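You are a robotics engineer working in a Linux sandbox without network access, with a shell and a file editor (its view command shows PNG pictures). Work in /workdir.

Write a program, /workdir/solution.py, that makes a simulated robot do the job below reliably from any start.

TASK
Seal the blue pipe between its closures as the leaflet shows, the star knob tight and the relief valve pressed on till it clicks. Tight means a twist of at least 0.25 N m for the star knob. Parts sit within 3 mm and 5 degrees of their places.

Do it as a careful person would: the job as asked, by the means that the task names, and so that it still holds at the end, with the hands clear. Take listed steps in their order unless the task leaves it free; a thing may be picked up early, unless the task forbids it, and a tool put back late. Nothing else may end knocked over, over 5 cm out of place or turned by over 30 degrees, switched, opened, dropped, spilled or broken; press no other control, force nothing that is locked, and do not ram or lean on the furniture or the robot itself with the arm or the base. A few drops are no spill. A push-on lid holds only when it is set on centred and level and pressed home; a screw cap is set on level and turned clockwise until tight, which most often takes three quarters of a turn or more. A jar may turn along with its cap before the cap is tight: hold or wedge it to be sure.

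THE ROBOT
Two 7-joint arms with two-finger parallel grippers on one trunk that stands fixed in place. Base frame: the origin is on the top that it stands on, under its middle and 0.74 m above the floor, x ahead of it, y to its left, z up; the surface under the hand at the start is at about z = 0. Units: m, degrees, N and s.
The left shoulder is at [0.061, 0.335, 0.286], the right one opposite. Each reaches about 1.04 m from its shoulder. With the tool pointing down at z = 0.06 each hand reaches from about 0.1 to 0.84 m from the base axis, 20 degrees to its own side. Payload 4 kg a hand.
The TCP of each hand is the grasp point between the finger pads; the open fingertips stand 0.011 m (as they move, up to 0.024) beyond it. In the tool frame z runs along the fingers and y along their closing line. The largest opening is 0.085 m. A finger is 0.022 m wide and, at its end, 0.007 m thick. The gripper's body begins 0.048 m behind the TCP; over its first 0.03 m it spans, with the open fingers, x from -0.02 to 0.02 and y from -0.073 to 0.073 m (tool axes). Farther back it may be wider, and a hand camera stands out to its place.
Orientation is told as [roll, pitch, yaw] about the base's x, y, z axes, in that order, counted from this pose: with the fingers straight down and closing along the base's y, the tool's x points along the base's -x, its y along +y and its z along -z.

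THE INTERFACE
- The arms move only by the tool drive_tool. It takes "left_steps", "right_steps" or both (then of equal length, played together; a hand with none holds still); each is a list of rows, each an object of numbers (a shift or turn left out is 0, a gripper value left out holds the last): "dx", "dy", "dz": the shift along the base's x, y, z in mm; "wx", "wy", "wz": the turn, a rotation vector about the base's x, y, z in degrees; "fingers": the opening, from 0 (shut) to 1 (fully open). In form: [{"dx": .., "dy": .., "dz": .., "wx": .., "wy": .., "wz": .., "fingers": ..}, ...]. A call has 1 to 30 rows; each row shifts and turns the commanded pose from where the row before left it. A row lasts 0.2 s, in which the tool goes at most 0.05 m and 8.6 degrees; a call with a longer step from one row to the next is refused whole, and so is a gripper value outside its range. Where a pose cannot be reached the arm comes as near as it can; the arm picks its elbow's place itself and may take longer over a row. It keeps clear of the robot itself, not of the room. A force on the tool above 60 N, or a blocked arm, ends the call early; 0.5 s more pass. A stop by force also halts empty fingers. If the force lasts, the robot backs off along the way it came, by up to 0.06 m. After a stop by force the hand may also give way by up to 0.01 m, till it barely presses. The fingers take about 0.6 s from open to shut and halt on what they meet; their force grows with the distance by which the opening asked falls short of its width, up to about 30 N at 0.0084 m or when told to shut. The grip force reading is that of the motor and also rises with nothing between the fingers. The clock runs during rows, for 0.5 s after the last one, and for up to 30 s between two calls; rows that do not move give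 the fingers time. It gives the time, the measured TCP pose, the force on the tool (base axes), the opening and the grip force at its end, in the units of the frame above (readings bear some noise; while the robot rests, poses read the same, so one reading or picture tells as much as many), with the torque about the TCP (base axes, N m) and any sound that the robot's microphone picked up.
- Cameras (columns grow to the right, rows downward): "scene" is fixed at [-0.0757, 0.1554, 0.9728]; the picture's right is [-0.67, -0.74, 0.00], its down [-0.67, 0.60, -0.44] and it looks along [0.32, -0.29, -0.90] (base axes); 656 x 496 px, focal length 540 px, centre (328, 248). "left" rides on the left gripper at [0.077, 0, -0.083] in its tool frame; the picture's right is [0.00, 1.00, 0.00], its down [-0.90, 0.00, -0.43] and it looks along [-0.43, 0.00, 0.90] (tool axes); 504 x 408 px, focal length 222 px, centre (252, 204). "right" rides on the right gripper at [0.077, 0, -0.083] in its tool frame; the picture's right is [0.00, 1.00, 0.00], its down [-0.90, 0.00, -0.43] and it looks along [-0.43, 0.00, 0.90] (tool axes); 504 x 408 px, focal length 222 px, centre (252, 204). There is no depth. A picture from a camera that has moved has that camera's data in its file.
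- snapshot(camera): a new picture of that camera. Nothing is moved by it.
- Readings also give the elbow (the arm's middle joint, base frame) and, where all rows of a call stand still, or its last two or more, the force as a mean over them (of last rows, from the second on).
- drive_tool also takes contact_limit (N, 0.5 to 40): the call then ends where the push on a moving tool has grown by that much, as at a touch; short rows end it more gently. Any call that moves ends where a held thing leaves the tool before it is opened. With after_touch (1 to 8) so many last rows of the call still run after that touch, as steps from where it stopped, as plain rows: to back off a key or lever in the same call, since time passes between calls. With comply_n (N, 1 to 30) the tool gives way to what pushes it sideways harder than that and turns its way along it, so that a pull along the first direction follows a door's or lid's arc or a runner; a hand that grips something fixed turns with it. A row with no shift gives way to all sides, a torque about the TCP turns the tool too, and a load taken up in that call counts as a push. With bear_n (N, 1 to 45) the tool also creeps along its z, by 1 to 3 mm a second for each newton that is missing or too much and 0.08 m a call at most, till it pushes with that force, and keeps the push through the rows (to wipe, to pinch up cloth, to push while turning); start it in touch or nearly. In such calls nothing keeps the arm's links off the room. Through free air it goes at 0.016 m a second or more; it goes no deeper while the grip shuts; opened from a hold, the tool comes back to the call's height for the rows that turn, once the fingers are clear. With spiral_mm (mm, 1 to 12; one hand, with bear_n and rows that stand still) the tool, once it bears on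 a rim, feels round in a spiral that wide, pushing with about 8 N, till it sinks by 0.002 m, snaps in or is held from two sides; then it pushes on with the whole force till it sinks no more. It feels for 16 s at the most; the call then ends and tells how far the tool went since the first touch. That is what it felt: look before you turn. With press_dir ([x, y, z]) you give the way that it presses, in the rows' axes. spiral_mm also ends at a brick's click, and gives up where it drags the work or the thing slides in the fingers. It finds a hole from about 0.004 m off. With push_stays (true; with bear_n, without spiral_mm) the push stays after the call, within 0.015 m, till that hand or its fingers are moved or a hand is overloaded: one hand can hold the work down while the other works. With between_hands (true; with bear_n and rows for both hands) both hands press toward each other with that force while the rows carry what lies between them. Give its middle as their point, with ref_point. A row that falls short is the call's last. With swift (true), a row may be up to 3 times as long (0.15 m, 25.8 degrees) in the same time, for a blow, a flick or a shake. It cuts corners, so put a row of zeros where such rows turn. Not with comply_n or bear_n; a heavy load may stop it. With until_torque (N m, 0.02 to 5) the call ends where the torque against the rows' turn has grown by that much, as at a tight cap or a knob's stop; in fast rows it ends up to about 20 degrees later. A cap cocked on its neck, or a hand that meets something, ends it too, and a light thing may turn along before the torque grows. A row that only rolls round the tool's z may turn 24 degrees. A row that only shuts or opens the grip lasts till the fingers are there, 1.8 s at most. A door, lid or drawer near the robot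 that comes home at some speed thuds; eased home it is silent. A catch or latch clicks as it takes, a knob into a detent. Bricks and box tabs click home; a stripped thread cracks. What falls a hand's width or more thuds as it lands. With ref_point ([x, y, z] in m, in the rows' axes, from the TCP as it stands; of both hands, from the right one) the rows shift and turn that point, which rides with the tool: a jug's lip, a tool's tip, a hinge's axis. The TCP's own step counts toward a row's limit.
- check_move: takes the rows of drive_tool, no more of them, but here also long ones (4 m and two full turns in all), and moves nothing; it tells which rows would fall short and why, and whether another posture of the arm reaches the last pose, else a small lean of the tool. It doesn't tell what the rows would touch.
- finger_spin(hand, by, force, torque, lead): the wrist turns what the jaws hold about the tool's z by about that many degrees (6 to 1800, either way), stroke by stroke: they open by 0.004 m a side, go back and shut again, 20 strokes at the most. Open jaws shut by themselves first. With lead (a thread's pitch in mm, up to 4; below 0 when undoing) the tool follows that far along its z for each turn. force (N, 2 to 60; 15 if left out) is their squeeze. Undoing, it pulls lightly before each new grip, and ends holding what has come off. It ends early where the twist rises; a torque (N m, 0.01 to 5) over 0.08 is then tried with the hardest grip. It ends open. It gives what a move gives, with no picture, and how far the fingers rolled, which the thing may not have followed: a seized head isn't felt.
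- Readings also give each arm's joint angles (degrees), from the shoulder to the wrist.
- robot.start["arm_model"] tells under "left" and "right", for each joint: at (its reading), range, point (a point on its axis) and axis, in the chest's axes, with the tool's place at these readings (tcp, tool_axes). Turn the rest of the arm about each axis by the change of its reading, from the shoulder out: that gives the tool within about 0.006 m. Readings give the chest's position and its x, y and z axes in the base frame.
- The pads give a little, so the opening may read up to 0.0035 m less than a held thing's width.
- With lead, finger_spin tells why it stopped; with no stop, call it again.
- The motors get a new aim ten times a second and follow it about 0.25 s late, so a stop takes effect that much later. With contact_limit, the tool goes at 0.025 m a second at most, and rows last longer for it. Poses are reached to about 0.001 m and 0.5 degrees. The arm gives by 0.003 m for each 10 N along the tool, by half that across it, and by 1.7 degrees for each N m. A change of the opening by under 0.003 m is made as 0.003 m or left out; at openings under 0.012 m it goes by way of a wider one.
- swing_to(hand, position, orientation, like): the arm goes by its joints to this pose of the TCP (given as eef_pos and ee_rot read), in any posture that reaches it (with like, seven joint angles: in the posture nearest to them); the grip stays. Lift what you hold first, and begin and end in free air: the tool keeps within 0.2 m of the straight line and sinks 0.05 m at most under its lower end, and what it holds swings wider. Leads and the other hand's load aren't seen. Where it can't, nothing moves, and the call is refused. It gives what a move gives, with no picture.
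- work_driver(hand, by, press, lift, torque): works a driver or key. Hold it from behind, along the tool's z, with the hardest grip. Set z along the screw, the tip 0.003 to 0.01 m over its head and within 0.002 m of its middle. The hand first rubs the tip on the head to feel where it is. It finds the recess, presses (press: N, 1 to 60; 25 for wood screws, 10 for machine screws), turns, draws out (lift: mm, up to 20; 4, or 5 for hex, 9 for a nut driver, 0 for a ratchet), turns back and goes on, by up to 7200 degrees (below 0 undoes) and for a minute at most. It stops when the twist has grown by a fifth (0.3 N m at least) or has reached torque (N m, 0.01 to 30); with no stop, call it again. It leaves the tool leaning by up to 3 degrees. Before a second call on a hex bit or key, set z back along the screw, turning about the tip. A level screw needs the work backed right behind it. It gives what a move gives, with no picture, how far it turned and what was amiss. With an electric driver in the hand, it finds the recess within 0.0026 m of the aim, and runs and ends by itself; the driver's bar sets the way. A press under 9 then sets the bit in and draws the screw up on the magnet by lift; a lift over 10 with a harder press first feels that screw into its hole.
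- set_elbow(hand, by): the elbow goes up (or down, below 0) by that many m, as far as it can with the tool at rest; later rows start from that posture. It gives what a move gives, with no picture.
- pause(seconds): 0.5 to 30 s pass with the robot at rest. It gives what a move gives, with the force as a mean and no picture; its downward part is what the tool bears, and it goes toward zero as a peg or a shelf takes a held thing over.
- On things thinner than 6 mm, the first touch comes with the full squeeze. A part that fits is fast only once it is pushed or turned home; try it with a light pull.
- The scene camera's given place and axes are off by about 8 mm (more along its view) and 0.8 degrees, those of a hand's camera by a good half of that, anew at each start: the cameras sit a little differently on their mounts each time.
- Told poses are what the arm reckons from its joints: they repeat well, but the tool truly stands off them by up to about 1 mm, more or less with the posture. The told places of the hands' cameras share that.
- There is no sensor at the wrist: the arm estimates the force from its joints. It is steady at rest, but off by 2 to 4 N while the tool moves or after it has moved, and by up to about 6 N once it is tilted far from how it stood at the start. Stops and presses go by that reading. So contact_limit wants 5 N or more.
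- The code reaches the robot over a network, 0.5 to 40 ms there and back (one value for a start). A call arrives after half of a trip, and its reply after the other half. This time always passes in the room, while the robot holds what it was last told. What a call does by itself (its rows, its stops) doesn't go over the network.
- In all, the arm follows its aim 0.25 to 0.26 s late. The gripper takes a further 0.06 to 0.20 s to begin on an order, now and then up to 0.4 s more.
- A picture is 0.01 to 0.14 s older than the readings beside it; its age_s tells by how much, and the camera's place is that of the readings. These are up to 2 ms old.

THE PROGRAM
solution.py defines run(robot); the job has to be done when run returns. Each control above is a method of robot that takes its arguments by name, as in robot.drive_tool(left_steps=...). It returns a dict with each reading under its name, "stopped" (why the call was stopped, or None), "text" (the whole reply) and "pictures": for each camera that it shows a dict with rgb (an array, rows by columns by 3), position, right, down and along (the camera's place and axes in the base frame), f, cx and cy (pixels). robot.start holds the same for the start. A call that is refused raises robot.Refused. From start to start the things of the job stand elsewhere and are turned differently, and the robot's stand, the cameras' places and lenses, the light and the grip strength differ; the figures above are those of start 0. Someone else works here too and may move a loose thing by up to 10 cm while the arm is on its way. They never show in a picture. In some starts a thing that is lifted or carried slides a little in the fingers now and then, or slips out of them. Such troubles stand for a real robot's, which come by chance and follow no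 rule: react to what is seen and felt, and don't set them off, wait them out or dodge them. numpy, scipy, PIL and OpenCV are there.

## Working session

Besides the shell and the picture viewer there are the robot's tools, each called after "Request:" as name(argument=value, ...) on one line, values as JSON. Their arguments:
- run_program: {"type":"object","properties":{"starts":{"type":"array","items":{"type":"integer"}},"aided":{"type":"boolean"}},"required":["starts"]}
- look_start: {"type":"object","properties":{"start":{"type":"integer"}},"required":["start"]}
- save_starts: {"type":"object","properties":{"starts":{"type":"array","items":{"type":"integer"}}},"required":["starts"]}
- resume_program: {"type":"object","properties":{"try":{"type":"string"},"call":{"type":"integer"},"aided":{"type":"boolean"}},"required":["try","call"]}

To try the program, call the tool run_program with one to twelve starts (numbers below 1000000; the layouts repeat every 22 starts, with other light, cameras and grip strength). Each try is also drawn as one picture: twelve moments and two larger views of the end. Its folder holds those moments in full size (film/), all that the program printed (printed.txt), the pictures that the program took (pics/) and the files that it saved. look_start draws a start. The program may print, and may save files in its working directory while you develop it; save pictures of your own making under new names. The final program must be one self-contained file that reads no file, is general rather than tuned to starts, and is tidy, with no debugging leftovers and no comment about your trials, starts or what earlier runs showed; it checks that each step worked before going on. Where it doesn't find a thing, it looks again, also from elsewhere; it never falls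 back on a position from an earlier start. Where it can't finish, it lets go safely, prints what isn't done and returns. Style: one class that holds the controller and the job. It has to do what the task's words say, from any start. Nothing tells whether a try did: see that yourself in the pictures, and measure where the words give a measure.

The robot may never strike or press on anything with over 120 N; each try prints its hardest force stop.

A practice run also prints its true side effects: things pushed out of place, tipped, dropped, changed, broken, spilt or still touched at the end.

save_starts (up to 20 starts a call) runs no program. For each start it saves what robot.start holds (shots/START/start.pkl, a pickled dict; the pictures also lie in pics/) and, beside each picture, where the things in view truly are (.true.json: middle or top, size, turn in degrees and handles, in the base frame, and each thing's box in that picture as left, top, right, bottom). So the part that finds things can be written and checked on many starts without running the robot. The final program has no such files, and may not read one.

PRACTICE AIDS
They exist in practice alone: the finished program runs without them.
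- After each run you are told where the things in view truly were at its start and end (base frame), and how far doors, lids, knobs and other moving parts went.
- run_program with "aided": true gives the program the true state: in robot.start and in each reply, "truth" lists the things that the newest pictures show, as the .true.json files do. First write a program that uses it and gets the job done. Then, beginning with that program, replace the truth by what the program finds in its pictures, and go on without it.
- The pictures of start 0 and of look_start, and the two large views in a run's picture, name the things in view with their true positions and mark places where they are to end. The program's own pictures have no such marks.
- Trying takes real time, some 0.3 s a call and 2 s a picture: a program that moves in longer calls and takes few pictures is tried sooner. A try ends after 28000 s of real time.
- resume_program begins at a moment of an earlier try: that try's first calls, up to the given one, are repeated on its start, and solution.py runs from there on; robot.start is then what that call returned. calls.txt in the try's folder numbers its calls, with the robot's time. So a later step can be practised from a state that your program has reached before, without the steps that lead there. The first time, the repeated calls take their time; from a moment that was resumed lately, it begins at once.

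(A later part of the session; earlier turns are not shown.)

```bash
cd /workdir; cat src/a_head.py src/b_robot.py
```

```text
"""Assembles the pipe pressure test rig in the order of its leaflet.

Parts are found by colour and measured by fitting their outlines to single pictures. The arms travel above
everything on the bench and come down only along straight lines that were checked for clearance.
Lengths are in metres, except in the tables of shapes, which are in millimetres.
"""
from itertools import product

import cv2
import numpy as np
from scipy.spatial.transform import Rotation


class Bag:
    """A record of named values."""

    def __init__(self, **values):
        vars(self).update(values)


class Setback(Exception):
    """A step did not work out and has to be begun again."""


# Geometry

UP = np.array([0.0, 0.0, 1.0])
FLAT = np.array([1.0, 1.0, 0.0])


def unit(vectors):
    return vectors / np.maximum(np.linalg.norm(vectors, axis=-1, keepdims=True), 1e-12)


def turned(yaw, pitch=0.0, roll=0.0):
    return Rotation.from_euler("xyz", np.stack(np.broadcast_arrays(roll, pitch, yaw), -1), degrees=True).as_matrix()


def heading(vector):
    return np.degrees(np.arctan2(vector[1], vector[0]))


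def angle_between(one, other):
    return np.degrees(np.arccos(np.clip(one @ other, -1, 1)))


def levelled(axis, rotation):
    """The rotation nearest to this one that points the axis straight up."""
    normal = np.cross(rotation @ axis, UP)
    return Rotation.from_rotvec(unit(normal) * angle_between(rotation @ axis, UP), degrees=True).as_matrix() @ rotation


def from_segment(points, start, end):
    span = np.subtract(end, start) + 1e-9
    share = np.clip(((points - start) * span).sum(-1) / (span * span).sum(-1), 0, 1)
    return np.linalg.norm(points - start - share[..., None] * span, axis=-1)


def lathe(*profile, x=0.0, y=0.0, sides=36):
    """Corners of a convex turned shape, from (radius, height) pairs."""
    angles = np.pi / 2 + np.arange(sides) * 2 * np.pi / sides
    return np.vstack([np.c_[x + r * np.cos(angles), y + r * np.sin(angles), np.full(sides, z)]
                      for r, z in profile]) / 1000


def block(xs, ys, zs):
    return np.stack(np.meshgrid(xs, ys, zs), -1).reshape(-1, 3) / 1000


def body(colour, *pieces, kind="solid"):
    """Convex pieces whose joint outline shows in pictures; other kinds are a "bore" and single "edges"."""
    return Bag(colour=colour, pieces=pieces, kind=kind)


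def drum(centre, axis, radius, length):
    """The signed distance from a cylinder, as a function of points."""
    def distance(points):
        along = (points - centre) @ axis
        across = np.sqrt(np.maximum(((points - centre) ** 2).sum(-1) - along ** 2, 0)) - radius
        along = np.abs(along) - length / 2
        return np.hypot(np.maximum(along, 0), np.maximum(across, 0)) + np.minimum(np.maximum(along, across), 0)
    return distance


def wedge(pose, faces):
    """The signed distance from a convex solid with faces (nx, ny, nz, offset), as a function of points."""
    faces = np.array(faces, float)
    return lambda points: ((points - pose.centre) @ (pose.turn @ faces[:, :3].T) - faces[:, 3]).max(-1)


# The robot

HANDS = ("left", "right")
OTHER = {"left": "right", "right": "left"}
WITHOUT_PADS, WITH_PADS = slice(38), slice(52)
FINGERS_DOWN = np.diag([-1.0, 1.0, -1.0])
FULL_OPENING = 0.085
PAD_HALF_WIDTH = 0.011
LEVERS = np.array([0.5, 0.55, 0.4, 0.45, 0.25, 0.3, 0.08])
TRUNK = [((0, 0, 0), (0, 0, 0.02), 0.06), ((-0.09, 0, 0.09), (0.055, 0, 0.09), 0.036),
         ((0, 0, 0.1), (-0.165, 0, 0.71), 0.03), ((-0.13, -0.07, 0.82), (-0.13, 0.07, 0.82), 0.09)]
OPEN_FINGER = np.reshape([
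    (-10.73, 42.6, -23.99, -10.67, 42.6, 4.99), (-5.44, 42.6, 10.9, 5.75, 42.6, 10.88),
    (10.42, 42.56, 8.31, 9.91, 48.82, 9.19), (7.06, 55.92, -4.81, 7.03, 56, -21.31),
    (10.72, 25.1, -53.58, 10.35, 33.68, -43.54), (10.38, 8.45, -48.41, 10.27, 14.87, -48.35),
    (10.39, 1.34, -50.16, 10.37, 6.84, -48.67), (10.56, 15.25, -49.05, 10.47, 15.28, -50.49),
    (8.15, 16.93, -50.02, 7.84, 20.6, -51.7), (7.4, 60.95, -31.31, 7.39, 66.32, -33.28),
    (8.52, 20.55, -52.23, 8.25, 22.91, -54.25)], (-1, 2, 3)) / 1000
OPEN_JAWS = body("dark", *OPEN_FINGER, *OPEN_FINGER[:, ::-1] * (1, -1, 1), kind="edges")


def pointing(yaw, tilt, roll=0.0):
    return turned(yaw, tilt, roll) @ FINGERS_DOWN


def fingertip(width):
    """How far the fingers reach beyond the TCP at this opening."""
    return 0.011 + 0.92 * (np.sqrt(0.0572 ** 2 - (width / 2 - 0.0047) ** 2) - 0.0429)


def hand_balls(width):
    """Balls (x, y, z, radius) that fill the hand in the tool frame: those of the pads, and all others."""
    tip, half = fingertip(width), width / 2
    pad = [(x, half + 0.0035, tip - back, 0.0045) for x in (-0.007, 0.007) for back in (0.004, 0.016, 0.03)]
    pad += [(0, half + 0.007, tip - 0.024, 0.008)]
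    side = [(0, half + 0.012, tip - 0.046, 0.016), (0, half + 0.016, tip - 0.064, 0.018), (0, 0.046, -0.075, 0.02),
            (0, 0.014, -0.068, 0.02), (0.05, 0.024, -0.172, 0.026), (-0.043, 0.008, -0.091, 0.016),
            (-0.043, 0.008, -0.107, 0.016)]
    middle = [(0.082, 0, -0.096, 0.02), (0.055, 0, -0.112, 0.012), (0.022, 0, -0.105, 0.017),
              (-0.022, 0, -0.105, 0.017), (0, 0, -0.122, 0.042), (0, 0, -0.16, 0.043), (0, 0, -0.2, 0.043),
              (0, 0, -0.24, 0.043), (0, 0, -0.275, 0.048), (0, 0, -0.31, 0.054)]
    mirror = (1, -1, 1, 1)
    return np.vstack([pad, np.multiply(pad, mirror)]), np.vstack([side, np.multiply(side, mirror), middle])


def hand_pieces(width):
    """Convex pieces of the hand, in the tool frame, that stand in its own camera's picture."""
    tip, half = 1000 * fingertip(width), 500 * width
    pad = block((-11, 11), (half, half + 13), (tip - 38, tip))
    link = np.vstack([block((-14, 14), (half, half + 26), tip - 40), block((-19, 19), (12, 66), -66)])
    return [pad, link, pad * (1, -1, 1), link * (1, -1, 1), block((-20, 20), (-45, 45), (-70, -50))]


# The things of the job

def part(name, colour, radius, length, *pieces, bore=(), pitches=(0, 90), usual=1, spins=(0,), count=1, alike=False):
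    """A round part about its z axis. It rests at one of the pitches, mostly the first; alike ends may be swapped."""
    bodies = [body(colour, *pieces)] + [body(colour, *bore, kind="bore")] * bool(bore)
    return Bag(name=name, colour=colour, radius=radius / 1000, length=length / 1000, bodies=bodies,
               corners=np.vstack(pieces), pitches=pitches, usual=usual, spins=spins, count=count, alike=alike)


SEAL = part("seal", "black", 20, 16, lathe((20, -8), (20, 0)), lathe((15.7, 0), (15.7, 6), (14, 8)),
            bore=(lathe((11.7, -8)), lathe((12, 8))), pitches=(0, 180, 90), usual=2, count=2)
CORE = part("filler core", "cream", 10.5, 114, lathe((10.5, -57), (10.5, 56), (9.5, 57)), alike=True)
PIPE = part("pipe", "blue", 20, 120, lathe((20, -60), (20, 60)), alike=True)
CLOSURE = part("top closure", "red", 26, 20, lathe((26, -10), (26, 9), (25, 10)))
KNOB = part("star knob", "black", 19, 23, lathe((16.3, -1), (16.3, 9.4), (14.4, 11.5)), lathe((7, -11.5), (7, 0)),
            *(lathe((7.5, -1), (7.5, 9.4), (5.6, 11.5), x=11.9, sides=16) @ turned(72 * lobe) for lobe in range(5)),
            pitches=(0, 180, 90), spins=(0, 24, 48))
VALVE = part("relief valve", "brass", 11, 40, lathe((9.9, -20), (11.2, -18.7), (11.2, -7.3), (9.9, -6)),
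             lathe((8.7, -10), (8.7, 14)), lathe((9.5, 10), (10.8, 11.3), (10.8, 18.7), (9.5, 20)),
             pitches=(0, 90, 180), usual=2)
PEG = part("peg", "blue", 30, 8, lathe((30, -4), (30, 4)), pitches=(0,))
PARTS = (SEAL, PEG, CORE, PIPE, CLOSURE, KNOB, VALVE)

ROD = Bag(x=-0.022, radius=0.004, top=0.187)
NIPPLE = Bag(x=0.058, radius=0.01, top=0.04)
PLATE_TOP = 0.02
PLATE_FACES = [(1, 0, 0, 0.08), (-1, 0, 0, 0.08), (0, 1, 0, 0.045), (0, -1, 0, 0.045), (0, 0, 1, PLATE_TOP)]
PLATE_HOLES = [(x, y) for x in (-70, 70) for y in (-35, 35)]
PLATE_BODIES = [body("black", *(lathe((4, 20), x=x, y=y, sides=16) for x, y in PLATE_HOLES)),
                body(None, block((-79.5, 79.5), (-44.5, 44.5), 19))]
NIPPLE_BODY = body("brass", lathe((10, 20), (10, 26), x=58, sides=6), lathe((5, 26), (5, 38), (3.5, 40), x=58))
PLATE_MARKS = [("brass", lathe((0, 28), x=58, sides=1)[0], lathe((22, 28), x=58, sides=8))] + [
    ("black", lathe((0, 20), x=x, y=y, sides=1)[0], lathe((7.5, 20), x=x, y=y, sides=8)) for x, y in PLATE_HOLES]

LEAFLET_LEAN = turned(0, 0, 60)
LEAFLET_FACES = [(1, 0, 0, 0.21), (-1, 0, 0, 0.21), (0, 1, 0, 0.193), (*LEAFLET_LEAN[:, 2], 0), (0, 0, 1, 0.265)]
LEAFLET_SHEET = block(np.linspace(-210, 210, 8), np.linspace(0, 305, 6), 0) @ LEAFLET_LEAN.T
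LEAFLET_MARKS = [(colour, LEAFLET_LEAN @ (x, y, 0) / 1000, lathe((ring, 0), x=x, y=y, sides=8) @ LEAFLET_LEAN.T)
                 for colour, x, y, ring in [
                     ("red", -51, 138, 26), ("red", 50, 105, 26), ("red", -11, 172, 16), ("red", -109, 70, 18),
                     ("blue", -109, 42, 22), ("blue", 148, 232, 22), ("blue", 120, 140, 28), ("blue", -154, 104, 24),
                     ("brass", 147, 42, 18), ("brass", 155, 140, 18), ("black", -154, 140, 22),
                     ("black", 50, 141, 20), ("black", -51, 226, 24), ("black", -113, 172, 16),
                     ("black", 92, 172, 16), ("black", -11, 262, 16), ("black", -155, 199, 24),
                     ("black", 85, 42, 28)]]
SHELVED_FACES = [(0, -1, 0, 0.15), (0, 0, 1, 0.18)]
CLUTTER, CRUISE = 0.205, 0.235
TIGHTENING_TORQUE = 0.45
AROUND = np.vstack([np.zeros(3), turned([0, 180, 60, 240, 120, 300])[:, :, 0]])
SLANTS = (0, -15, 15, -30, 30, -38, 38, -45, 45, -55, 55, -65, 65)
LYING_SLANTS = (90, -90, 75, -75, 105, -105)
SLIPS = [Bag(drop=0, swivel=0, spread=(0.0002, 0.0007, 0.0002, 0.01, 0.004), reaches=(4, 3), doubt=0)] + [
    Bag(drop=drop, swivel=0, spread=(0.0005, 0.0007, 0.002, 0.01, 0.02), reaches=(8, 4, 3), doubt=0.07)
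    for drop in (0.002, 0.007, 0.013)] + [
    Bag(drop=0, swivel=swivel, spread=(0.004, 0.0007, 0.002, 0.01, 0.2), reaches=(16, 8, 4, 3), doubt=0.15)
    for swivel in (0, -30, 30)]


def task(name, kind, post, foot, width, low, deep=0, proud=0, play=0, flipped=False, force=10, slants=SLANTS):
    """A step of the leaflet.

    The part's foot ends at this height, and stands proud of it until it is turned or pressed home. It has this play
    on its post. It is held where it has this width, the fingers this low above its foot and this deep past its axis.
    """
    return Bag(name=name, kind=kind, post=post, foot=foot / 1000, rest=(foot + proud) / 1000, width=width / 1000,
               low=low / 1000, deep=deep / 1000, play=play / 1000, turn=turned(0, 180 * flipped), force=force,
               slants=slants, squeeze=(width - 7) / 1000 if kind is SEAL else 0)


STEPS = [task("lower seal", SEAL, ROD, foot=20, width=31.4, low=8.5, play=7),
         task("filler core", CORE, ROD, foot=20, width=21, low=98, deep=8),
         task("pipe", PIPE, ROD, foot=28, width=40, low=100, deep=8, play=5),
         task("upper seal", SEAL, ROD, foot=140, width=40, low=9.5, play=7, flipped=True),
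         task("top closure", CLOSURE, ROD, foot=152, width=52, low=5),
         task("star knob", KNOB, ROD, foot=172, width=36, low=10, proud=7, force=6, slants=(0,)),
         task("relief valve", VALVE, NIPPLE, foot=28, width=21.4, low=26, proud=5.5)]


def lies(turn):
    return abs(turn[2, 2]) < 0.5


def holds(step, thing, top, slant):
    """Ways to hold a thing whose top points this way so that the tool has this slant once the thing is upright.

    Each is the part's pose in the tool frame and the tool's rotations at which it can be taken so. The star knob is
    taken with one lobe on one pad and two on the other.
    """
    kind, tip, upright = step.kind, fingertip(step.width), pointing(0, slant)
    if top[2] > 0.5:
        anchor = np.array([0 if step.deep else -0.008 * np.clip(slant / 20, -1, 1), 0, tip - step.deep])
        lowest = min(upright[2] @ (x, 0, tip) for x in (-PAD_HALF_WIDTH, PAD_HALF_WIDTH))
        height = step.low + upright[2] @ anchor - lowest
        rotations = pointing(heading(thing.turn[:, 0]) + np.arange(90, 450, 36 if kind is KNOB else 15), slant)
    elif top[2] > -0.5 and abs(slant) > 30:
        tilt = slant - 90 * np.sign(slant)
        sine, cosine = np.sin(np.radians(abs(tilt))), np.cos(np.radians(tilt))
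        anchor = np.array([0, 0, tip - min((kind.radius - 0.002 - PAD_HALF_WIDTH * sine) / cosine, 0.008)])
        height = max(kind.length - 0.014, kind.length / 2)
        rotations = pointing([heading(top) + 180 * (slant > 0)], tilt)
    else:
        return []
    return [(Bag(centre=anchor + (kind.length / 2 - height) * upright[2], turn=upright.T @ step.turn), rotations)]


def righted(hold, goal, rotation):
    """The tool's rotation nearest to this one at which the held part stands or lies as at the goal."""
    axis = hold.turn[:, 2]
    return levelled(unit(axis * axis[2] - UP) if lies(goal.turn) else axis * goal.turn[2, 2], rotation)


def on_spot(kind, spot, turn):
    """The pose of a part that rests so on the bench."""
    return Bag(centre=spot - (kind.corners @ turn[2]).min() * UP, turn=turn)


# Pictures

TINTS = {"red": (1.0, 0.26), "blue": (-0.3, -0.32), "cream": (0.09, 0.23), "brass": (0.23, 0.7)}
BLOB_LEVELS = {"blue": (0.25, 0.55), "cream": (0.5,), "red": (0.4,), "brass": (0.55,), "black": (0.85, 1.3, 1.8)}
BALL = unit(block((-1, 0, 1), (-1, 0, 1), (-1, 0, 1))) * 1.05


def balanced(rgb):
    """The picture scaled so that the bench top is about (1, 1, 1)."""
    rgb = rgb.astype(np.float32) + 4
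    some = rgb[::4, ::4].reshape(-1, 3)
    some = some[some.mean(1) >= np.median(some.mean(1))]
    tints, cast = np.log(some / some.mean(1, keepdims=True)), np.zeros(3)
    for spread in (0.2, 0.1, 0.05, 0.05):
        weights = np.exp(-((tints - cast) ** 2).sum(1) / spread ** 2) + 1e-12
        cast = weights @ tints / weights.sum()
    white = np.exp(cast) * np.average(some.mean(1), weights=weights)
    return cv2.GaussianBlur(rgb / white.astype(np.float32), (0, 0), 0.6)


def likeness(rgb, colour):
    logs = np.log(rgb)
    tint = logs[..., :2] - logs[..., 1:]
    if colour in ("dark", "black"):
        return -logs.mean(-1) / 0.6 - 2 * np.linalg.norm(tint, axis=-1) * (colour == "black")
    typical = np.array(TINTS[colour], np.float32)
    typical /= typical @ typical
    share, aside = tint @ typical, np.abs(tint[..., 0] * typical[1] - tint[..., 1] * typical[0])
    return np.clip(np.minimum(share - aside, 3 - share), 0, 1)


def project(view, points):
    local = (points - view.origin) @ view.axes.T
    return (local[..., :2] / np.maximum(local[..., 2:], 1e-3) * view.focal + view.middle).clip(-9000, 9000)


def at_height(view, pixel, height):
    ray = np.append((pixel - view.middle) / view.focal, 1) @ view.axes
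    return view.origin + ray * (height - view.origin[2]) / min(ray[2], -0.02)


def sample(image, pixels, mode=cv2.INTER_LINEAR):
    flat = pixels.reshape(len(pixels), -1, 2).astype(np.float32)
    values = cv2.remap(image, flat, None, mode, borderMode=cv2.BORDER_REPLICATE)
< truncated lines 304-375 >
... 1)
    else:
        like = likeness(rgb, colour)
        if colour == "blue":  # Its sheen leaves little colour at the pipe's dark rim.
            like = np.clip(likeness(rgb, "dark"), like, np.minimum(5 * like, 1))
        drop = np.clip(like[:, :-8] - like[:, 8:], 0, 1)
    rows = np.arange(len(pixels))[:, None]
    best = (slope[:, 3:-3] * drop * np.exp(-(steps[4:-4] / reach) ** 2 / 2)).argmax(1)[:, None]
    near = best + np.arange(7)
    peak = np.maximum(slope[rows, near] - 0.6 * slope[rows, near].max(1, keepdims=True), 0) + 1e-9
    return (peak * steps[near + 1]).sum(1) / peak.sum(1), np.clip(2 * drop[rows, best][:, 0] - 0.4, 0, 1)


def fit(view, bodies, centre, turn, spread, frame=np.eye(3), reaches=(5, 3, 2)):
    """Moves the bodies until their outline lies on the picture's edges.

    The spread tells how far they may be expected to shift along (m) and turn about (rad) the frame's axes.
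    A seventh unknown takes up the blur that makes dark things look thinner.
    """
    prior = np.eye(7) / 0.4
    prior[:6, :6] = np.kron(np.eye(2), frame.T) / np.maximum(spread, 1e-6)[:, None]
    prior, moved = prior.T @ prior, np.zeros(7)
    for reach in reaches:
        rows, total = [], 0
        for shape in bodies:
            points, normals = outline(view, shape, centre, turn)
            total += len(points)
            shown = visible(view, points) if len(points) else np.zeros(0, bool)
            if shown.any():
                points, normals = points[shown], normals[shown]
                pixels, depth = project(view, points), (points - view.origin) @ view.axes[2:].T
                rate = np.c_[normals * view.focal, -((pixels - view.middle) * normals).sum(1)] @ view.axes / depth
                gaps, trust = edges(view, shape.colour, pixels, normals, reach)
                rows.append(np.c_[rate, np.cross(points - centre, rate), np.ones(len(rate)), gaps - moved[6], trust])
        if not rows:
            return Bag(centre=centre, turn=turn, quality=0.0, shown=0.0)
        rows, step = np.vstack(rows), np.zeros(7)
        rates, gaps, trust = rows[:, :7], rows[:, 7], rows[:, 8]
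        for scale in reach * np.array([1, 0.5, 0.3, 0.3]):
            weighted = rates.T * trust / (1 + ((gaps - rates @ step) / scale) ** 2)
            step = np.linalg.solve(weighted @ rates + prior, weighted @ gaps - prior @ moved)
        moved += step
        centre, turn = centre + step[:3], Rotation.from_rotvec(step[3:6]).as_matrix() @ turn
    agreement = trust * np.exp(-((gaps - rates @ step) / 0.9) ** 2)
    return Bag(centre=centre, turn=turn, quality=agreement.sum() / (len(gaps) + 2), shown=len(gaps) / total)


def spotted(view, marks, centres, yaws):
    """For each pose on the bench, how many of the marks stand out from the ring around them."""
    turns, score = turned(yaws), np.zeros(len(yaws))
    for colour, middle, ring in marks:
        points = centres[:, None] + np.vstack([middle, ring]) @ turns.transpose(0, 2, 1)
        like = sample(view.like[colour], project(view, points))
        contrast = like[:, 0] - np.sort(like[:, 1:], 1)[:, -3]
        score += np.where(visible(view, points[:, 0]), np.clip(2 * contrast, 0, 1.2) - 0.2, 0)
    return score


def match(view, marks, random):
    """The best pose on the bench for a pattern of marks, taking each coloured patch for one of them."""
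    best, yaws = Bag(score=0.0), np.arange(0.0, 360.0, 2.0)
    for colour in {mark[0] for mark in marks} & {"red", "brass"}:
        for blob in blobs(view, colour, view.cover > 0):
            for middle in (mark[1] for mark in marks if mark[0] == colour):
                spot = at_height(view, centroid(blob), middle[2])
                if np.linalg.norm(spot) < 1.2:
                    centres = spot - turned(yaws) @ middle
                    scores = spotted(view, marks, centres, yaws)
                    if scores.max() > best.score:
                        best = Bag(score=scores.max(), centre=centres[scores.argmax()], yaw=yaws[scores.argmax()])
    if best.score > 0:
        size = np.mean([np.linalg.norm(ring - middle, axis=1).mean() for _, middle, ring in marks])
        centres = best.centre + 0.25 * size * random.normal(size=(600, 3)) * FLAT
        yaws = best.yaw + 100 * size * random.normal(size=600)
        scores = spotted(view, marks, centres, yaws)
        top = np.argsort(-scores)[:12]
        best = Bag(score=scores.max(), centre=centres[top].mean(0), turn=turned(yaws[top].mean()))
    return best


def resting(view, kind, blob, turn, floor=0.0):
    """The part put on the bench so that it covers the patch, and how well it does."""
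    corners = kind.corners @ turn.T
    pixel = aim = centroid(blob)
    for _ in range(2):
        centre = at_height(view, pixel, floor - corners[:, 2].min())
        polygon = cv2.convexHull(project(view, centre + corners).astype(np.float32))
        pixel = pixel + aim - centroid(polygon)
    shared = cv2.intersectConvexConvex(blob, polygon)[0]
    overlap = shared / (cv2.contourArea(blob) + cv2.contourArea(polygon) - shared)
    return Bag(kind=kind, centre=centre, turn=turn, overlap=overlap)


def rests(view, kind, blob):
    """The ways in which a part may rest to make this patch."""
    if kind is CORE:
        guess = resting(view, kind, blob, np.eye(3), PEG.length)
        around = project(view, guess.centre * FLAT + lathe((21, 8), sides=12))
        if np.median(sample(view.like[PEG.colour], around)) > 0.2:
            return [guess]
    guesses = []
    for pitch in kind.pitches if resting(view, kind, blob, np.eye(3)).overlap > 0.15 else ():
        yaws = kind.spins
        if pitch == 90:
            yaw = max(range(0, 180, 15), key=lambda a: resting(view, kind, blob, turned(a, 90)).overlap)
            yaws = [yaw] if kind.alike else [yaw, yaw + 180]
        guesses += [resting(view, kind, blob, turned(yaw, pitch)) for yaw in yaws]
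    return guesses


def uncertainty(view, point):
    sight = point - view.origin
    return view.doubt * (sight @ sight) / max(-sight[2], 0.01)


def measure(view, thing):
    """Fits a resting part to the picture. A part that has fallen over is believed less readily."""
    kind, pitch = thing.kind, round(angle_between(thing.turn[:, 2], UP) / 90) * 90
    spin = 0.3 if pitch == 90 or kind is KNOB else 0
    found = fit(view, kind.bodies, thing.centre, thing.turn, [0.01, 0.01, 0, 0, 0, spin])
    found.kind, found.error = kind, uncertainty(view, found.centre) / max(found.shown, 0.1) ** 2
    found.credit = found.quality * found.shown ** 0.5 - 0.12 * (pitch not in kind.pitches[:kind.usual])
    return found


def same_rest(one, other):
    agreement = one.turn[:, 2] @ other.turn[:, 2]
    return one.kind is other.kind and (abs(agreement) if one.kind.alike else agreement) > 0.8


def same_spot(one, other):
    reach = one.error + other.error + one.kind.radius
    return one.kind.colour == other.kind.colour and np.linalg.norm(one.centre - other.centre) < min(reach, 0.06)


def recognise(view, blob, kinds, known):
    """The part that explains a patch best. The lead that it has over its rivals is handed on between pictures."""
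    guesses = [guess for kind in kinds for guess in rests(view, kind, blob)]
    least = max([0.62] + [guess.overlap - 0.15 for guess in guesses])
    found = [measure(view, guess) for guess in guesses if guess.overlap >= least]
    for thing in found:
        thing.lead = thing.credit + max((old.lead for old in known if same_spot(old, thing) and same_rest(old, thing)),
                                        default=0)
    best = max(found, key=lambda thing: thing.lead, default=None)
    if best:
        best.lead = min([0.15] + [best.lead - rival.lead for rival in found if not same_rest(rival, best)])
    return best


class PipeTestJob:
    """Controls both arms and does the job."""

    def __init__(self, robot):
        self.robot, self.state = robot, robot.start
        self.random = np.random.default_rng(0)
        self.arms = {hand: self.read_arm(hand) for hand in HANDS}
        self.mounts = {hand: Bag(pictures=[]) for hand in HANDS}
        self.plate = self.leaflet = self.wall = self.held = self.hold = None
        self.loose, self.seated, self.viewpoints, self.failures = [], [], [], 0
        centres, radii = (np.concatenate(both) for both in zip(*map(self.body_of, HANDS)))
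        ways = turned(np.arange(0, 360, 30))[:, :, 0]
        extents = (centres @ ways.T + radii[:, None]).max(0).clip(0.3) + 0.04
        self.first_room = wedge(Bag(centre=0, turn=np.eye(3)), np.c_[ways, extents])
        self.search_around = (self.position("left") + self.position("right")) / 4

    # Readings and kinematics

    def position(self, hand):
        return np.array(self.state[hand + "_eef_pos"])

    def rotation(self, hand):
        roll, pitch, yaw = self.state[hand + "_ee_rot"]
        return pointing(yaw, pitch, roll)

    def joints(self, hand):
        return np.radians(self.state[hand + "_joint angles"])

    def width(self, hand):
        return self.state[hand + "_grip_width"]

    def grip_force(self, hand):
        return self.state[hand + "_grip_force"]

    def read_arm(self, hand):
        model, chest = self.state["arm_model"][hand], np.array(self.state["chest position"])
        arm = Bag(at=np.radians(model["at"]), points=model["point"] + chest, axes=unit(np.array(model["axis"])),
                  tcp=model["tcp"] + chest, tool=Rotation.from_matrix(np.transpose(model["tool_axes"])).as_matrix())
        arm.low, arm.high = np.radians(model["range"]).T
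        arm.cross = np.cross(np.eye(3), arm.axes[:, None])
        tcp, tool, points, axes = (x[0] for x in self.forward(arm, np.zeros((1, 7))))
        arm.shoulder = np.append(points[0, :2], points[1, 2])
        arm.lengths = np.diff([*points[1::2, 2], tcp[2]])
        arm.signs, arm.upright = np.sign(axes.sum(1)), tool
        return arm

    @staticmethod
    def forward(arm, joints):
        """TCP, tool axes, joint points and joint axes for each row of joint angles."""
        turn, shift = np.tile(np.eye(3), (len(joints), 1, 1)), np.zeros((len(joints), 3))
        points, axes = [], []
        for i, angle in enumerate((joints - arm.at).T[:, :, None, None]):
            points.append(turn @ arm.points[i] + shift)
            axes.append(turn @ arm.axes[i])
            cross = arm.cross[i]
            turn = turn @ (np.eye(3) + np.sin(angle) * cross + (1 - np.cos(angle)) * (cross @ cross))
            shift = points[-1] - turn @ arm.points[i]
        return turn @ arm.tcp + shift, turn @ arm.tool, np.stack(points, 1), np.stack(axes, 1)

    def converge(self, arm, joints, position, rotation, rounds):
        """The nearest joint angles that reach the poses, and the room left to the limits (below 0: not reached)."""
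        for step in range(rounds + 1):
            tcp, tool, points, axes = self.forward(arm, joints)
            error = np.hstack([position - tcp, np.cross(tool, rotation, axis=-2).sum(-1) / 2])
            if step < rounds:
                rates = np.concatenate([np.cross(axes, tcp[:, None] - points), axes], 2)
                normal = rates.transpose(0, 2, 1) @ rates + 2e-5 * np.eye(6)
                joints = joints + np.clip((rates @ np.linalg.solve(normal, error[..., None]))[..., 0], -0.3, 0.3)
        room = np.minimum(joints - arm.low, arm.high - joints).min(1)
        return joints, np.where(np.linalg.norm(error, axis=1) < 1e-3, room, -1.0)

    def postures(self, arm, position, rotation, swivels=(0, -25, 25)):
        """Elbow-up solutions for the poses, and the index of the pose that each belongs to."""
        def euler(matrix, flip):
            sign = np.where(flip, -1.0, 1.0)
            return [np.arctan2(sign * matrix[:, 1, 2], sign * matrix[:, 0, 2]),
                    sign * np.arccos(np.clip(matrix[:, 2, 2], -1, 1)),
                    np.arctan2(sign * matrix[:, 2, 1], -sign * matrix[:, 2, 0])]

        upper, fore, hand = arm.lengths
        index, swivel, flip = (x.ravel() for x in np.meshgrid(np.arange(len(position)), np.radians(swivels), [0, 1]))
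        reach = position[index] - hand * rotation[index, :, 2] - arm.shoulder
        span, along = np.linalg.norm(reach, axis=1, keepdims=True), unit(reach)
        cosine = np.clip((upper ** 2 + span ** 2 - fore ** 2) / (2 * upper * span), -1, 1)
        above = unit(UP - along * along[:, 2:])
        outward = np.cos(swivel)[:, None] * above + np.sin(swivel)[:, None] * np.cross(along, above)
        first = cosine * along + np.sqrt(1 - cosine ** 2) * outward
        second, hinge = unit(reach - upper * first), np.cross(outward, along)
        shoulder, elbow = (np.stack([np.cross(hinge, link), hinge, link], 2) for link in (first, second))
        wrist = elbow.transpose(0, 2, 1) @ rotation[index] @ arm.upright.T
        bend = np.arccos(np.clip((first * second).sum(1), -1, 1))
        joints = arm.signs * np.stack([*euler(shoulder, shoulder[:, 2, 0] > 0), bend, *euler(wrist, flip)], 1)
        near = (bend > 0.3) & (np.abs(joints[:, 4]) < 2.4) & np.all((joints > arm.low) & (joints < arm.high), 1)
        index = index[near]
        joints, room = self.converge(arm, joints[near], position[index], rotation[index], 3)
        return joints[room > 0.06], index[room > 0.06]

    def track(self, arm, joints, shift):
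        """The joint angles along a straight shift of the tool, and the least room to the limits on the way."""
        position, rotation = self.forward(arm, joints)[:2]
        count = int(np.linalg.norm(shift, axis=-1).max(initial=0) / 0.025) + 1
        path, room = [joints], np.ones(len(joints))
        for step in range(1, count + 1):
            joints, left = self.converge(arm, joints, position + shift * step / count, rotation, 2)
            smooth = (np.abs(joints - path[-1]).max(1) < 0.35) & (joints[:, 3] > 0.3)
            room = np.minimum(room, np.where(smooth, left, -1))
            path.append(joints)
        return np.stack(path, 1), room

    def balls(self, hand, joints, width):
        """Balls that fill the upper arm (7), the forearm (7), the hand (24), its pads (14) and what it holds."""
        tcp, tool, points, _ = self.forward(self.arms[hand], joints)
        local = np.vstack(hand_balls(width)[::-1])
        if self.held and self.held.hand == hand:
            kind = self.held.kind
            along = np.linspace(-1, 1, 5)[:, None] * max(kind.length / 2 - kind.radius / 2, 0)
            local = np.vstack([local, np.c_[self.held.centre + along * self.held.turn[:, 2], [kind.radius] * 5]])
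        share = np.linspace(0, 1, 8)[:-1, None]
        shoulder, elbow, wrist = (points[:, i, None] for i in (1, 3, 5))
        centres = np.concatenate([elbow + share * (shoulder - elbow), wrist + (1 - share) * (elbow - wrist),
                                  tcp[:, None] + local[:, :3] @ tool.transpose(0, 2, 1)], 1)
        return centres, np.concatenate([np.full(7, 0.055), [0.06], np.full(6, 0.046), local[:, 3]])
```

```bash
cd /workdir; cat src/c_see.py
```

```text
    # Seeing

    def calibrate(self, hand, view):
        """Finds the hand camera's pose in the tool frame from where the open jaws show in its pictures."""
        tool, mount = self.rotation(hand), self.mounts[hand]
        told = Bag(**{**vars(view), "origin": (view.origin - self.position(hand)) @ tool, "axes": view.axes @ tool})
        if not mount.pictures:
            mount.origin, mount.axes = told.origin, told.axes
        if self.width(hand) < FULL_OPENING - 0.001 or len(mount.pictures) > 7:
            return
        mount.pictures.append(view.rgb)
        told.rgb = np.mean(mount.pictures, 0)
        points, normals = (x[::2] for x in outline(told, OPEN_JAWS, np.zeros(3), np.eye(3)))
        shifts = block(*[np.arange(-14, 14.1, 1.4)] * 3)
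        pixels = project(told, shifts[:, None] + points)
        dark = cv2.GaussianBlur(likeness(told.rgb, "dark"), (0, 0), 1.2)
        drops = (sample(dark, pixels - 1.5 * normals) - sample(dark, pixels + 1.5 * normals)).clip(0, 1).sum(1)
        starts = [shifts[number] for number in np.argsort(-drops)[:5]]
        jaws = max((fit(told, [OPEN_JAWS], start, np.eye(3), [0.01] * 6, reaches=(5, 3, 2, 2))
                    for start in starts), key=lambda found: found.quality * found.shown)
        mount.origin, mount.axes = (told.origin - jaws.centre) @ jaws.turn, told.axes @ jaws.turn
        mount.q = jaws.quality

    def develop(self, camera, picture):
        """A picture with its corrected camera, its colours and the places where the robot stands in the way."""
        view = Bag(origin=np.array(picture["position"]), focal=picture["f"], rgb=balanced(picture["rgb"]), doubt=0.02,
                   axes=np.array([picture["right"], picture["down"], picture["along"]]),
                   middle=np.array([picture["cx"], picture["cy"]]) - 0.5)
        view.like = {colour: likeness(view.rgb, colour) for colour in BLOB_LEVELS}
        view.cover = np.full(view.rgb.shape[:2], np.inf, np.float32)
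        if camera in HANDS:
            self.calibrate(camera, view)
            tcp, tool, mount = self.position(camera), self.rotation(camera), self.mounts[camera]
            view.origin, view.axes, view.doubt = tcp + tool @ mount.origin, mount.axes @ tool.T, 0.004
            cover(view, [tcp + piece @ tool.T for piece in hand_pieces(self.width(camera))], 0)
        balls = [(np.add(start, share * np.subtract(end, start)), radius)
                 for start, end, radius in TRUNK for share in np.linspace(0, 1, 16)]
        for hand, arm in self.arms.items():
            centres, radii = self.balls(hand, self.joints(hand)[None], self.width(hand))
            balls += list(zip(centres[0], radii))[:14 if hand == camera else None]
            balls += [(arm.shoulder * (1, 1, share), 0.05) for share in np.linspace(0, 1, 8)]
        cover(view, [np.maximum(centre + radius * BALL, (-9, -9, 0)) for centre, radius in balls])
        return view

    def look(self, camera, picture=None):
        """Takes a picture and brings what is known of the bench up to date."""
        view = self.develop(camera, picture or self.robot.snapshot(camera=camera)["pictures"][camera])
        self.notice_leaflet(view)
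        if self.leaflet:
            cover(view, [self.leaflet.centre + LEAFLET_SHEET @ self.leaflet.turn.T])
            self.notice_wall(view)
        if self.held and self.held.hand == camera:
            self.notice_held(view)
        self.notice_plate(view)
        self.notice_parts(view)
        return view

    def notice_leaflet(self, view):
        if self.leaflet and self.leaflet.error < 0.006:
            return
        found = match(view, LEAFLET_MARKS, self.random)
        if found.score > 4:
            found.error = uncertainty(view, found.centre) + 0.03 / found.score
            if not self.leaflet or found.error < self.leaflet.error:
                self.leaflet = found

    def notice_wall(self, view):
        """Gathers evidence for the line behind the leaflet where the bench top meets the wall's dark rail."""
        if not self.wall:
            yaws, depths = (x.ravel() for x in np.meshgrid(np.arange(-25, 25.1, 1), np.arange(0.18, 0.42, 0.006)))
            turns = self.leaflet.turn @ turned(yaws)
            self.wall = Bag(turns=turns, feet=self.leaflet.centre + depths[:, None] * turns[:, :, 1], views=0,
                            scores=-10 * depths - np.abs(yaws) / 10)
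        wall = self.wall
        if wall.views < 10:
            line = wall.feet[:, None] + np.linspace(-0.9, 0.9, 91)[:, None] * wall.turns[:, None, :, 0]
            for gap in (0.008, 0.022):
                bench, rail = (line + side * gap * wall.turns[:, None, :, 1] for side in (-1, 1))
                rises = np.diff([sample(view.like["black"], project(view, x)) for x in (bench, rail)], axis=0)[0]
                wall.scores += ((rises - 0.5).clip(0, 1) * visible(view, bench) * visible(view, rail)).sum(1)
            wall.centre, wall.turn = wall.feet[wall.scores.argmax()], wall.turns[wall.scores.argmax()]
            wall.views += 1

    def rig_pieces(self):
        """Convex pieces of the rod and of the parts that are already in their places."""
        pieces = [self.plate.centre + lathe((5, 20), (5, 187), x=1000 * ROD.x, sides=8) @ self.plate.turn.T]
        for step in self.seated:
            place = self.place(step)
            pieces.append(place.centre + 1.04 * step.kind.corners @ place.turn.T)
        return pieces

    def notice_plate(self, view):
        stacked = max([PLATE_TOP] + [step.foot + step.kind.length for step in self.seated if step.post is ROD])
        rod = body(None, lathe((4, min(1000 * stacked + 6, 183)), (4, 184), (3, 187), x=1000 * ROD.x))
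        bodies, guesses = PLATE_BODIES + [NIPPLE_BODY, rod], []
        if self.plate:
            cover(view, self.rig_pieces())
            guesses.append(fit(view, bodies, self.plate.centre, self.plate.turn, [0.005, 0.005, 0, 0, 0, 0.05]))
        marked = None if guesses and guesses[0].quality > 0.45 else match(view, PLATE_MARKS, self.random)
        if marked and marked.score > 1.4:
            found = fit(view, bodies, marked.centre, marked.turn, [0.01, 0.01, 0, 0, 0, 0.1])
            well_known = self.plate and self.plate.error < 0.005
            if not well_known or found.quality > 0.5 and np.linalg.norm(found.centre - self.plate.centre) < 0.15:
                guesses.append(found)
        view.plate = max(guesses, key=lambda guess: guess.quality * guess.shown ** 0.5, default=None)
        view.guesses = guesses
        if view.plate and view.plate.quality * view.plate.shown ** 0.5 > 0.36:
            view.plate.error = uncertainty(view, view.plate.centre) / view.plate.shown
            if view.plate.quality < 0.55 and not (self.plate and view.plate is guesses[0]):
                view.plate.error += 0.005
            if self.supersedes(view.plate, self.plate):
                self.plate = view.plate
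        else:
            view.plate = None

    @staticmethod
    def supersedes(new, old):
        """Whether a new sighting is about as exact as the old one, or shows that the thing was moved."""
        if not old or new.error < max(1.3 * old.error, 0.002):
            return True
        return np.linalg.norm(new.centre - old.centre) > 2 * new.error

    def on_bench(self, point):
        """Whether a loose part can stand there."""
        if min(np.linalg.norm((point - arm.shoulder) * FLAT) for arm in self.arms.values()) > 0.85:
            return False
        if self.wall and not -0.95 < (point - self.wall.centre) @ self.wall.turn[:, 1] < -0.02:
            return False
        return not self.plate or wedge(self.plate, PLATE_FACES[:4])(point) > 0

    def missing(self, kind):
        """How many parts of this kind must still be somewhere on the bench."""
        return kind.count - sum(step.kind is kind for step in self.seated) - bool(self.held and self.held.kind is kind)

    def notice_parts(self, view):
        """Recognises the coloured patches, and follows or forgets the parts that no patch accounts for."""
        found, free = [], ~np.isfinite(view.cover)
        for colour in BLOB_LEVELS:
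            kinds = [kind for kind in PARTS if kind.colour == colour and self.missing(kind)]
            for blob in blobs(view, colour, free) if kinds else ():
                middle = centroid(blob).tolist()
                if not any(cv2.pointPolygonTest(thing.blob, middle, False) > 0 for thing in found
                           if thing.kind.colour == colour or thing.kind is PIPE):
                    thing = recognise(view, blob, kinds, self.loose)
                    if thing and thing.credit > 0.5 and self.on_bench(thing.centre):
                        thing.blob = blob
                        found.append(thing)
        view.found = list(found)
        cover(view, [thing.centre + thing.kind.corners @ thing.turn.T for thing in found if thing.kind.alike])
        kept = []
        for old in self.loose:
            new = next((thing for thing in found if same_spot(old, thing)), None)
            if not new:
                new = measure(view, old)
                new.lead = old.lead
                if new.credit < 0.4:
                    if new.quality > 0.3 or new.shown < 0.7 or new.error > max(2 * old.error, 0.008):
                        kept.append(old)
                    continue
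                found.append(new)
            if not self.supersedes(new, old):
                found = [thing for thing in found if thing is not new]
                kept.append(old)
        for thing in found:
            thing.view = view
        self.loose = []
        for thing in sorted(found + kept, key=lambda thing: 10 * thing.error - thing.credit):
            if self.missing(thing.kind) and not any(same_spot(thing, other) for other in self.loose):
                self.loose.append(thing)

    def believed(self, kind):
        """The most credible sightings of a kind of part, no more than there can be."""
        return [thing for thing in self.loose if thing.kind is kind][:self.missing(kind)]
```

```bash
cd /workdir; cat src/d_move.py
```

```text
    # Clearance

    def fixtures(self):
        """What rises above the loose things. Until the leaflet is found, only the arms' first room counts as free."""
        if not self.leaflet:
            return [lambda points: -self.first_room(points), lambda points: points[..., 2] - 0.23]
        leaflet, inward = wedge(self.leaflet, LEAFLET_FACES), (self.wall.turn @ turned([-4, 4]))[:, :, 1]
        return [lambda points: leaflet(points) - self.leaflet.error,
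                lambda points: ((self.wall.centre - points) @ inward.T).min(-1) - 0.01]

    def surroundings(self, thing=None):
        """What the hand may meet low over the bench, apart from the thing that it goes for, and with which balls."""
        obstacles = [(lambda points: points[..., 2], WITHOUT_PADS)]
        for other in self.loose:
            if other is not thing:
                kind = other.kind
                length = kind.length + 0.05 * (kind is PEG)
                obstacles.append((drum(other.centre, other.turn[:, 2], kind.radius + other.error, length), WITH_PADS))
        if self.wall:
            obstacles.append((wedge(self.wall, SHELVED_FACES), WITHOUT_PADS))
        if self.plate:
            obstacles.append((wedge(self.plate, PLATE_FACES), WITH_PADS if thing else WITHOUT_PADS))
            obstacles += [(drum(self.on_post(post, 0), UP, post.radius, 2 * post.top), WITHOUT_PADS)
                          for post in (ROD, NIPPLE)]
            obstacles += [(drum(self.place(step).centre, UP, step.kind.radius, step.kind.length), WITHOUT_PADS)
                          for step in self.seated]
        return obstacles

    def gaps(self, hand, joints, width, obstacles, both_arms=True):
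        """For each row of joint angles, the least gap to each obstacle, each fixture and each part of the robot.

        Without both arms, the other one counts only as far as it cannot make way.
        """
        centres, radii = self.balls(hand, joints, width)
        gaps = [distance(centres[:, which]) - radii[which] for distance, which in obstacles]
        gaps += [distance(centres) - radii for distance in self.fixtures()]
        gaps += [from_segment(centres, start, end) - radii - radius - 0.007 for start, end, radius in TRUNK]
        gaps += [from_segment(centres[:, 9:], arm.shoulder * FLAT, arm.shoulder) - radii[9:] - 0.059
                 for arm in self.arms.values()]
        gaps.append(from_segment(centres[:, 13:], self.arms[hand].shoulder, centres[:, :1]) - radii[13:] - 0.055)
        other = self.body_of(OTHER[hand]) if both_arms else (self.arms[OTHER[hand]].shoulder + [0.06 * UP], 0.06)
        gaps.append(self.apart(centres, radii, *other) - 0.025)
        return np.stack([gap.min(1) for gap in gaps], 1)

    def body_of(self, hand):
        centres, radii = self.balls(hand, self.joints(hand)[None], self.width(hand))
        return centres[0], radii

    @staticmethod
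    def apart(centres, radii, others, sizes):
        squares = (centres ** 2).sum(-1)[..., None] + (others ** 2).sum(-1) - 2 * centres @ others.T
        return (np.sqrt(np.maximum(squares, 0)) - sizes).min(-1) - radii

    def airway(self, hand, joints):
        """The gaps for an arm that has to stay above everything loose."""
        clutter = (lambda points: points[..., 2] - CLUTTER, slice(7, None))
        return self.gaps(hand, joints, self.width(hand), [clutter])

    # Moving

    def call(self, control, **arguments):
        """Runs a control and tells whether it was stopped. A part that has left the hand is a setback."""
        self.state = getattr(self.robot, control)(**arguments)
        held = self.held
        if held and (self.width(held.hand) < held.width - 0.008 or self.grip_force(held.hand) < 0.25 * held.force):
            self.held, self.search_around = None, self.position(held.hand)
            raise Setback("the %s slipped out of the hand" % held.kind.name)
        return bool(self.state["stopped"])

    def drive(self, hand, position, rotation=None, stride=0.03, **options):
        """Moves the tool on a straight line, and tells whether it was stopped."""
        shift, turn = position - self.position(hand), np.zeros(3)
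        if rotation is not None:
            turn = Rotation.from_matrix(rotation @ self.rotation(hand).T).as_rotvec(degrees=True)
        count = min(30, int(max(np.linalg.norm(shift) / stride, np.linalg.norm(turn) / 6)) + 1)
        row = dict(zip(("dx", "dy", "dz", "wx", "wy", "wz"), (np.append(1000 * shift, turn) / count).tolist()))
        return self.call("drive_tool", **{hand + "_steps": [row] * count}, **options)

    def settle(self, hand, position, rotation):
        """Corrects the tool's pose until it is within a millimetre."""
        for _ in range(3):
            twist = Rotation.from_matrix(rotation @ self.rotation(hand).T).magnitude()
            if np.linalg.norm(position - self.position(hand)) + 0.05 * twist < 0.001:
                return
            if self.drive(hand, position, rotation):
                raise Setback(self.state["stopped"])
        if np.linalg.norm(position - self.position(hand)) > 0.003:
            raise Setback("the %s hand does not get to its place" % hand)

    def grip(self, hand, width):
        self.call("drive_tool", **{hand + "_steps": [{"fingers": min(width / FULL_OPENING, 1.0)}]})

    def check_way(self, hand, position, width, obstacles):
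        """Makes sure that the arm can shift the tool straight to this place."""
        path, room = self.track(self.arms[hand], self.joints(hand)[None], position - self.position(hand))
        if room[0] < 0.01 or self.gaps(hand, path[0, 1:], width, obstacles).min() < 0:
            raise Setback("something is in the way of the %s hand" % hand)

    def rise(self, hand):
        """Lifts the hand and its load straight up until they are above everything loose."""
        centres, radii = self.body_of(hand)
        lack = CRUISE - (centres[14:, 2] - radii[14:]).min()
        if lack > 0.004:
            self.drive(hand, self.position(hand) + lack * UP, stride=0.02)

    def route(self, hand, goal):
        """Joint angles to go through on the way to the goal, from two random trees that grow toward each other.

        A gap may be as narrow as at one of the ends; a gap to the room has to widen on the way from there.
        """
        arm, start = self.arms[hand], self.joints(hand)
        ends = np.array([start, goal])
        at_ends = self.airway(hand, ends)
        growth = 0.04 * (np.arange(at_ends.shape[1]) <= len(self.fixtures()))

        def free_share(one, other):
            shares = np.linspace(0, 1, int(np.abs(other - one) @ LEVERS / 0.02) + 2)
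            joints = one + shares[:, None] * (other - one)
            away = np.abs(joints[:, None] - ends) @ LEVERS
            needed = np.minimum(0.025, (at_ends - 0.004 + growth * away[..., None]).min(1))
            blocked = np.any(self.airway(hand, joints) < needed, 1)
            return shares[max(blocked.argmax() - 2, 0)] if blocked.any() else 1.0

        def grow(tree, target):
            parent = min(tree, key=lambda path: np.abs(path[-1] - target) @ LEVERS)
            share = free_share(parent[-1], target)
            if share > 0:
                tree.append(parent + [parent[-1] + share * (target - parent[-1])])
            return share

        if free_share(start, goal) == 1:
            return [start, goal]
        trees = [[start]], [[goal]]
        for attempt in range(400):
            spread = np.array([0.7, 0.4, 0.5, 0.5, 0.5, 0.5, 0.8]) * min(0.4 + attempt / 60, 1.6)
            target = start + self.random.random() * (goal - start) + spread * self.random.normal(size=7)
            target = np.clip(target, arm.low + 0.1, arm.high - 0.1)
            target[3] = max(target[3], 0.5)
            if grow(trees[attempt % 2], target) and grow(trees[1 - attempt % 2], trees[attempt % 2][-1][-1]) == 1:
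                break
        else:
            raise Setback("there is no free way for the %s arm" % hand)
        path = trees[0][-1] + trees[1][-1][-2::-1]
        for _ in range(30):
            i, j = sorted(self.random.choice(len(path) - 1, 2, replace=False))
            cut = [path[k] + self.random.random() * (path[k + 1] - path[k]) for k in (i, j)]
            if free_share(*cut) == 1:
                path = path[:i + 1] + cut + path[j + 1:]
        kept = [0]
        while kept[-1] < len(path) - 1:
            kept.append(next(k for k in range(len(path) - 1, kept[-1], -1)
                             if k == kept[-1] + 1 or free_share(path[kept[-1]], path[k]) == 1))
        return [path[k] for k in kept]

    def swing(self, hand, start, goal):
        """Goes from one posture to the next, in pieces short enough for the arm to accept."""
        tcp, tool = self.forward(self.arms[hand], np.linspace(start, goal, 9))[:2]
        span, sag = np.abs(goal - start).max(), tcp[[0, -1], 2].min() - tcp[:, 2].min()
        if span < 1.6 and sag < 0.02 and from_segment(tcp, tcp[0], tcp[-1]).max() < 0.08:
            angles = Rotation.from_matrix(tool[-1] @ FINGERS_DOWN).as_euler("xyz", degrees=True)
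            try:
                if self.call("swing_to", hand=hand, position=tcp[-1].tolist(), orientation=angles.tolist(),
                             like=np.degrees(goal).tolist()):
                    raise Setback(self.state["stopped"])
                return
            except self.robot.Refused as refusal:
                if span < 0.3:
                    raise Setback(str(refusal)) from refusal
        self.swing(hand, start, (start + goal) / 2)
        self.swing(hand, (start + goal) / 2, goal)

    def travel(self, hand, goal):
        self.rise(hand)
        path = self.route(hand, goal)
        for start, end in zip(path, path[1:]):
            self.swing(hand, start, end)

    def make_way(self, hand, centres, radii):
        """Takes an arm away from these balls, if it is near them."""
        def gap(joints):
            return self.apart(*self.balls(hand, joints, self.width(hand)), centres, radii).min(1)

        now = self.joints(hand)
        if gap(now[None])[0] > 0.08:
            return
        grid = np.meshgrid(np.arange(-150, 151, 15), [-15, 0, 20], [25, 45, 70, 95])
        turn, lean, bend = (np.radians(angles).ravel() for angles in grid)
        joints = np.stack([turn, lean, 0 * turn, bend, 0 * turn, np.minimum(np.pi - lean - bend, 1.7),
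                           np.full(len(turn), np.clip(now[6], -2.8, 2.8))], 1)
        gaps = self.airway(hand, joints)
        joints = joints[(gaps[:, :-1].min(1) > 0.025) & (gaps[:, -1] > min(self.airway(hand, now[None])[0, -1], 0.025))]
        if len(joints):
            self.travel(hand, joints[(np.abs(joints - now) @ LEVERS - 20 * np.minimum(gap(joints), 0.14)).argmin()])

    def clear_way(self, hand, joints, width, sight=()):
        """Takes the other arm away from these postures and from points that the camera has to see through."""
        centres, radii = self.balls(hand, joints, width)
        self.make_way(OTHER[hand], np.vstack([*centres, *sight]), np.append(np.tile(radii, len(joints)),
                                                                            np.zeros(len(sight))))

    # Searching

    def look_at(self, target, distance):
        """Looks at a spot with whichever hand gets there most easily, from a place not used before."""
        yaws, tilts = np.meshgrid(np.arange(0, 360, 20) + 20 * self.random.random(), (-15, 0, 15, 30, 45))
        rotations, options = pointing(yaws.ravel(), tilts.ravel()), []
        for hand, mount in self.mounts.items():
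            eyes = target - distance * rotations @ mount.axes[2]
            joints, index = self.postures(self.arms[hand], eyes - rotations @ mount.origin, rotations)
            if len(joints):
                eyes, gaps = eyes[index], self.airway(hand, joints)
                centres, radii = self.balls(hand, joints, self.width(hand))
                hidden = (from_segment(centres[:, :14], eyes[:, None], target) - radii[:14]).min(1) < 0.03
                costs = np.abs(joints - self.joints(hand)) @ LEVERS + (gaps[:, -1] < 0.02) + 2 * hidden
                costs += 3 * bool(self.held and self.held.hand == hand) + 4 * (1 - unit(eyes - target)[:, 2])
                for earlier in self.viewpoints[-6:]:
                    costs += 2 * np.exp(-((eyes - earlier) ** 2).sum(1) / (0.3 * distance) ** 2)
                options += [Bag(cost=costs[i], hand=hand, joints=joints[i], eye=eyes[i])
                            for i in np.flatnonzero(gaps[:, :-1].min(1) > 0.025)]
        if not options:
            return self.look("scene")
        best = min(options, key=lambda option: option.cost)
        self.viewpoints.append(best.eye)
        self.clear_way(best.hand, best.joints[None], self.width(best.hand), np.linspace(best.eye, target, 6))
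        self.travel(best.hand, best.joints)
        return self.look(best.hand)

    def survey(self, kinds):
        """Looks about until the leaflet, the plate and the parts of these kinds have all been seen from near."""
        spots = block(np.arange(-800, 801, 50), np.arange(-900, 901, 50), 0)
        unseen = np.exp(-((spots - self.search_around * FLAT) ** 2).sum(1) / 0.35 ** 2) + 0.01
        for attempt in range(18):
            things = [self.leaflet, self.plate]
            for kind in kinds:
                things += (self.believed(kind) + [None] * kind.count)[:self.missing(kind)]
            vague = [thing for thing in things if thing and thing.error > (0.02 if thing is self.leaflet else 0.004)]
            if vague and attempt < 14:
                aim = vague[attempt % len(vague)]
                self.look_at(aim.centre, 0.5 if aim is self.leaflet else 0.4)
                self.loose = [thing for thing in self.loose if thing is not aim]
                if self.plate is aim and attempt > 2:
                    self.plate = None
            elif all(things):
                return
            else:
                likely = unseen * [self.on_bench(spot) for spot in spots]
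                near = np.linalg.norm(spots[:, None] - spots, axis=2) < 0.17
                target = spots[(near @ likely).argmax()]
                view = self.look_at(target, 0.45)
                away = np.linalg.norm(spots - target, axis=1)
                unseen *= np.where(visible(view, spots) & (away < 0.3), 0.1, np.where(away < 0.17, 0.5, 1))
                self.look("scene")
```

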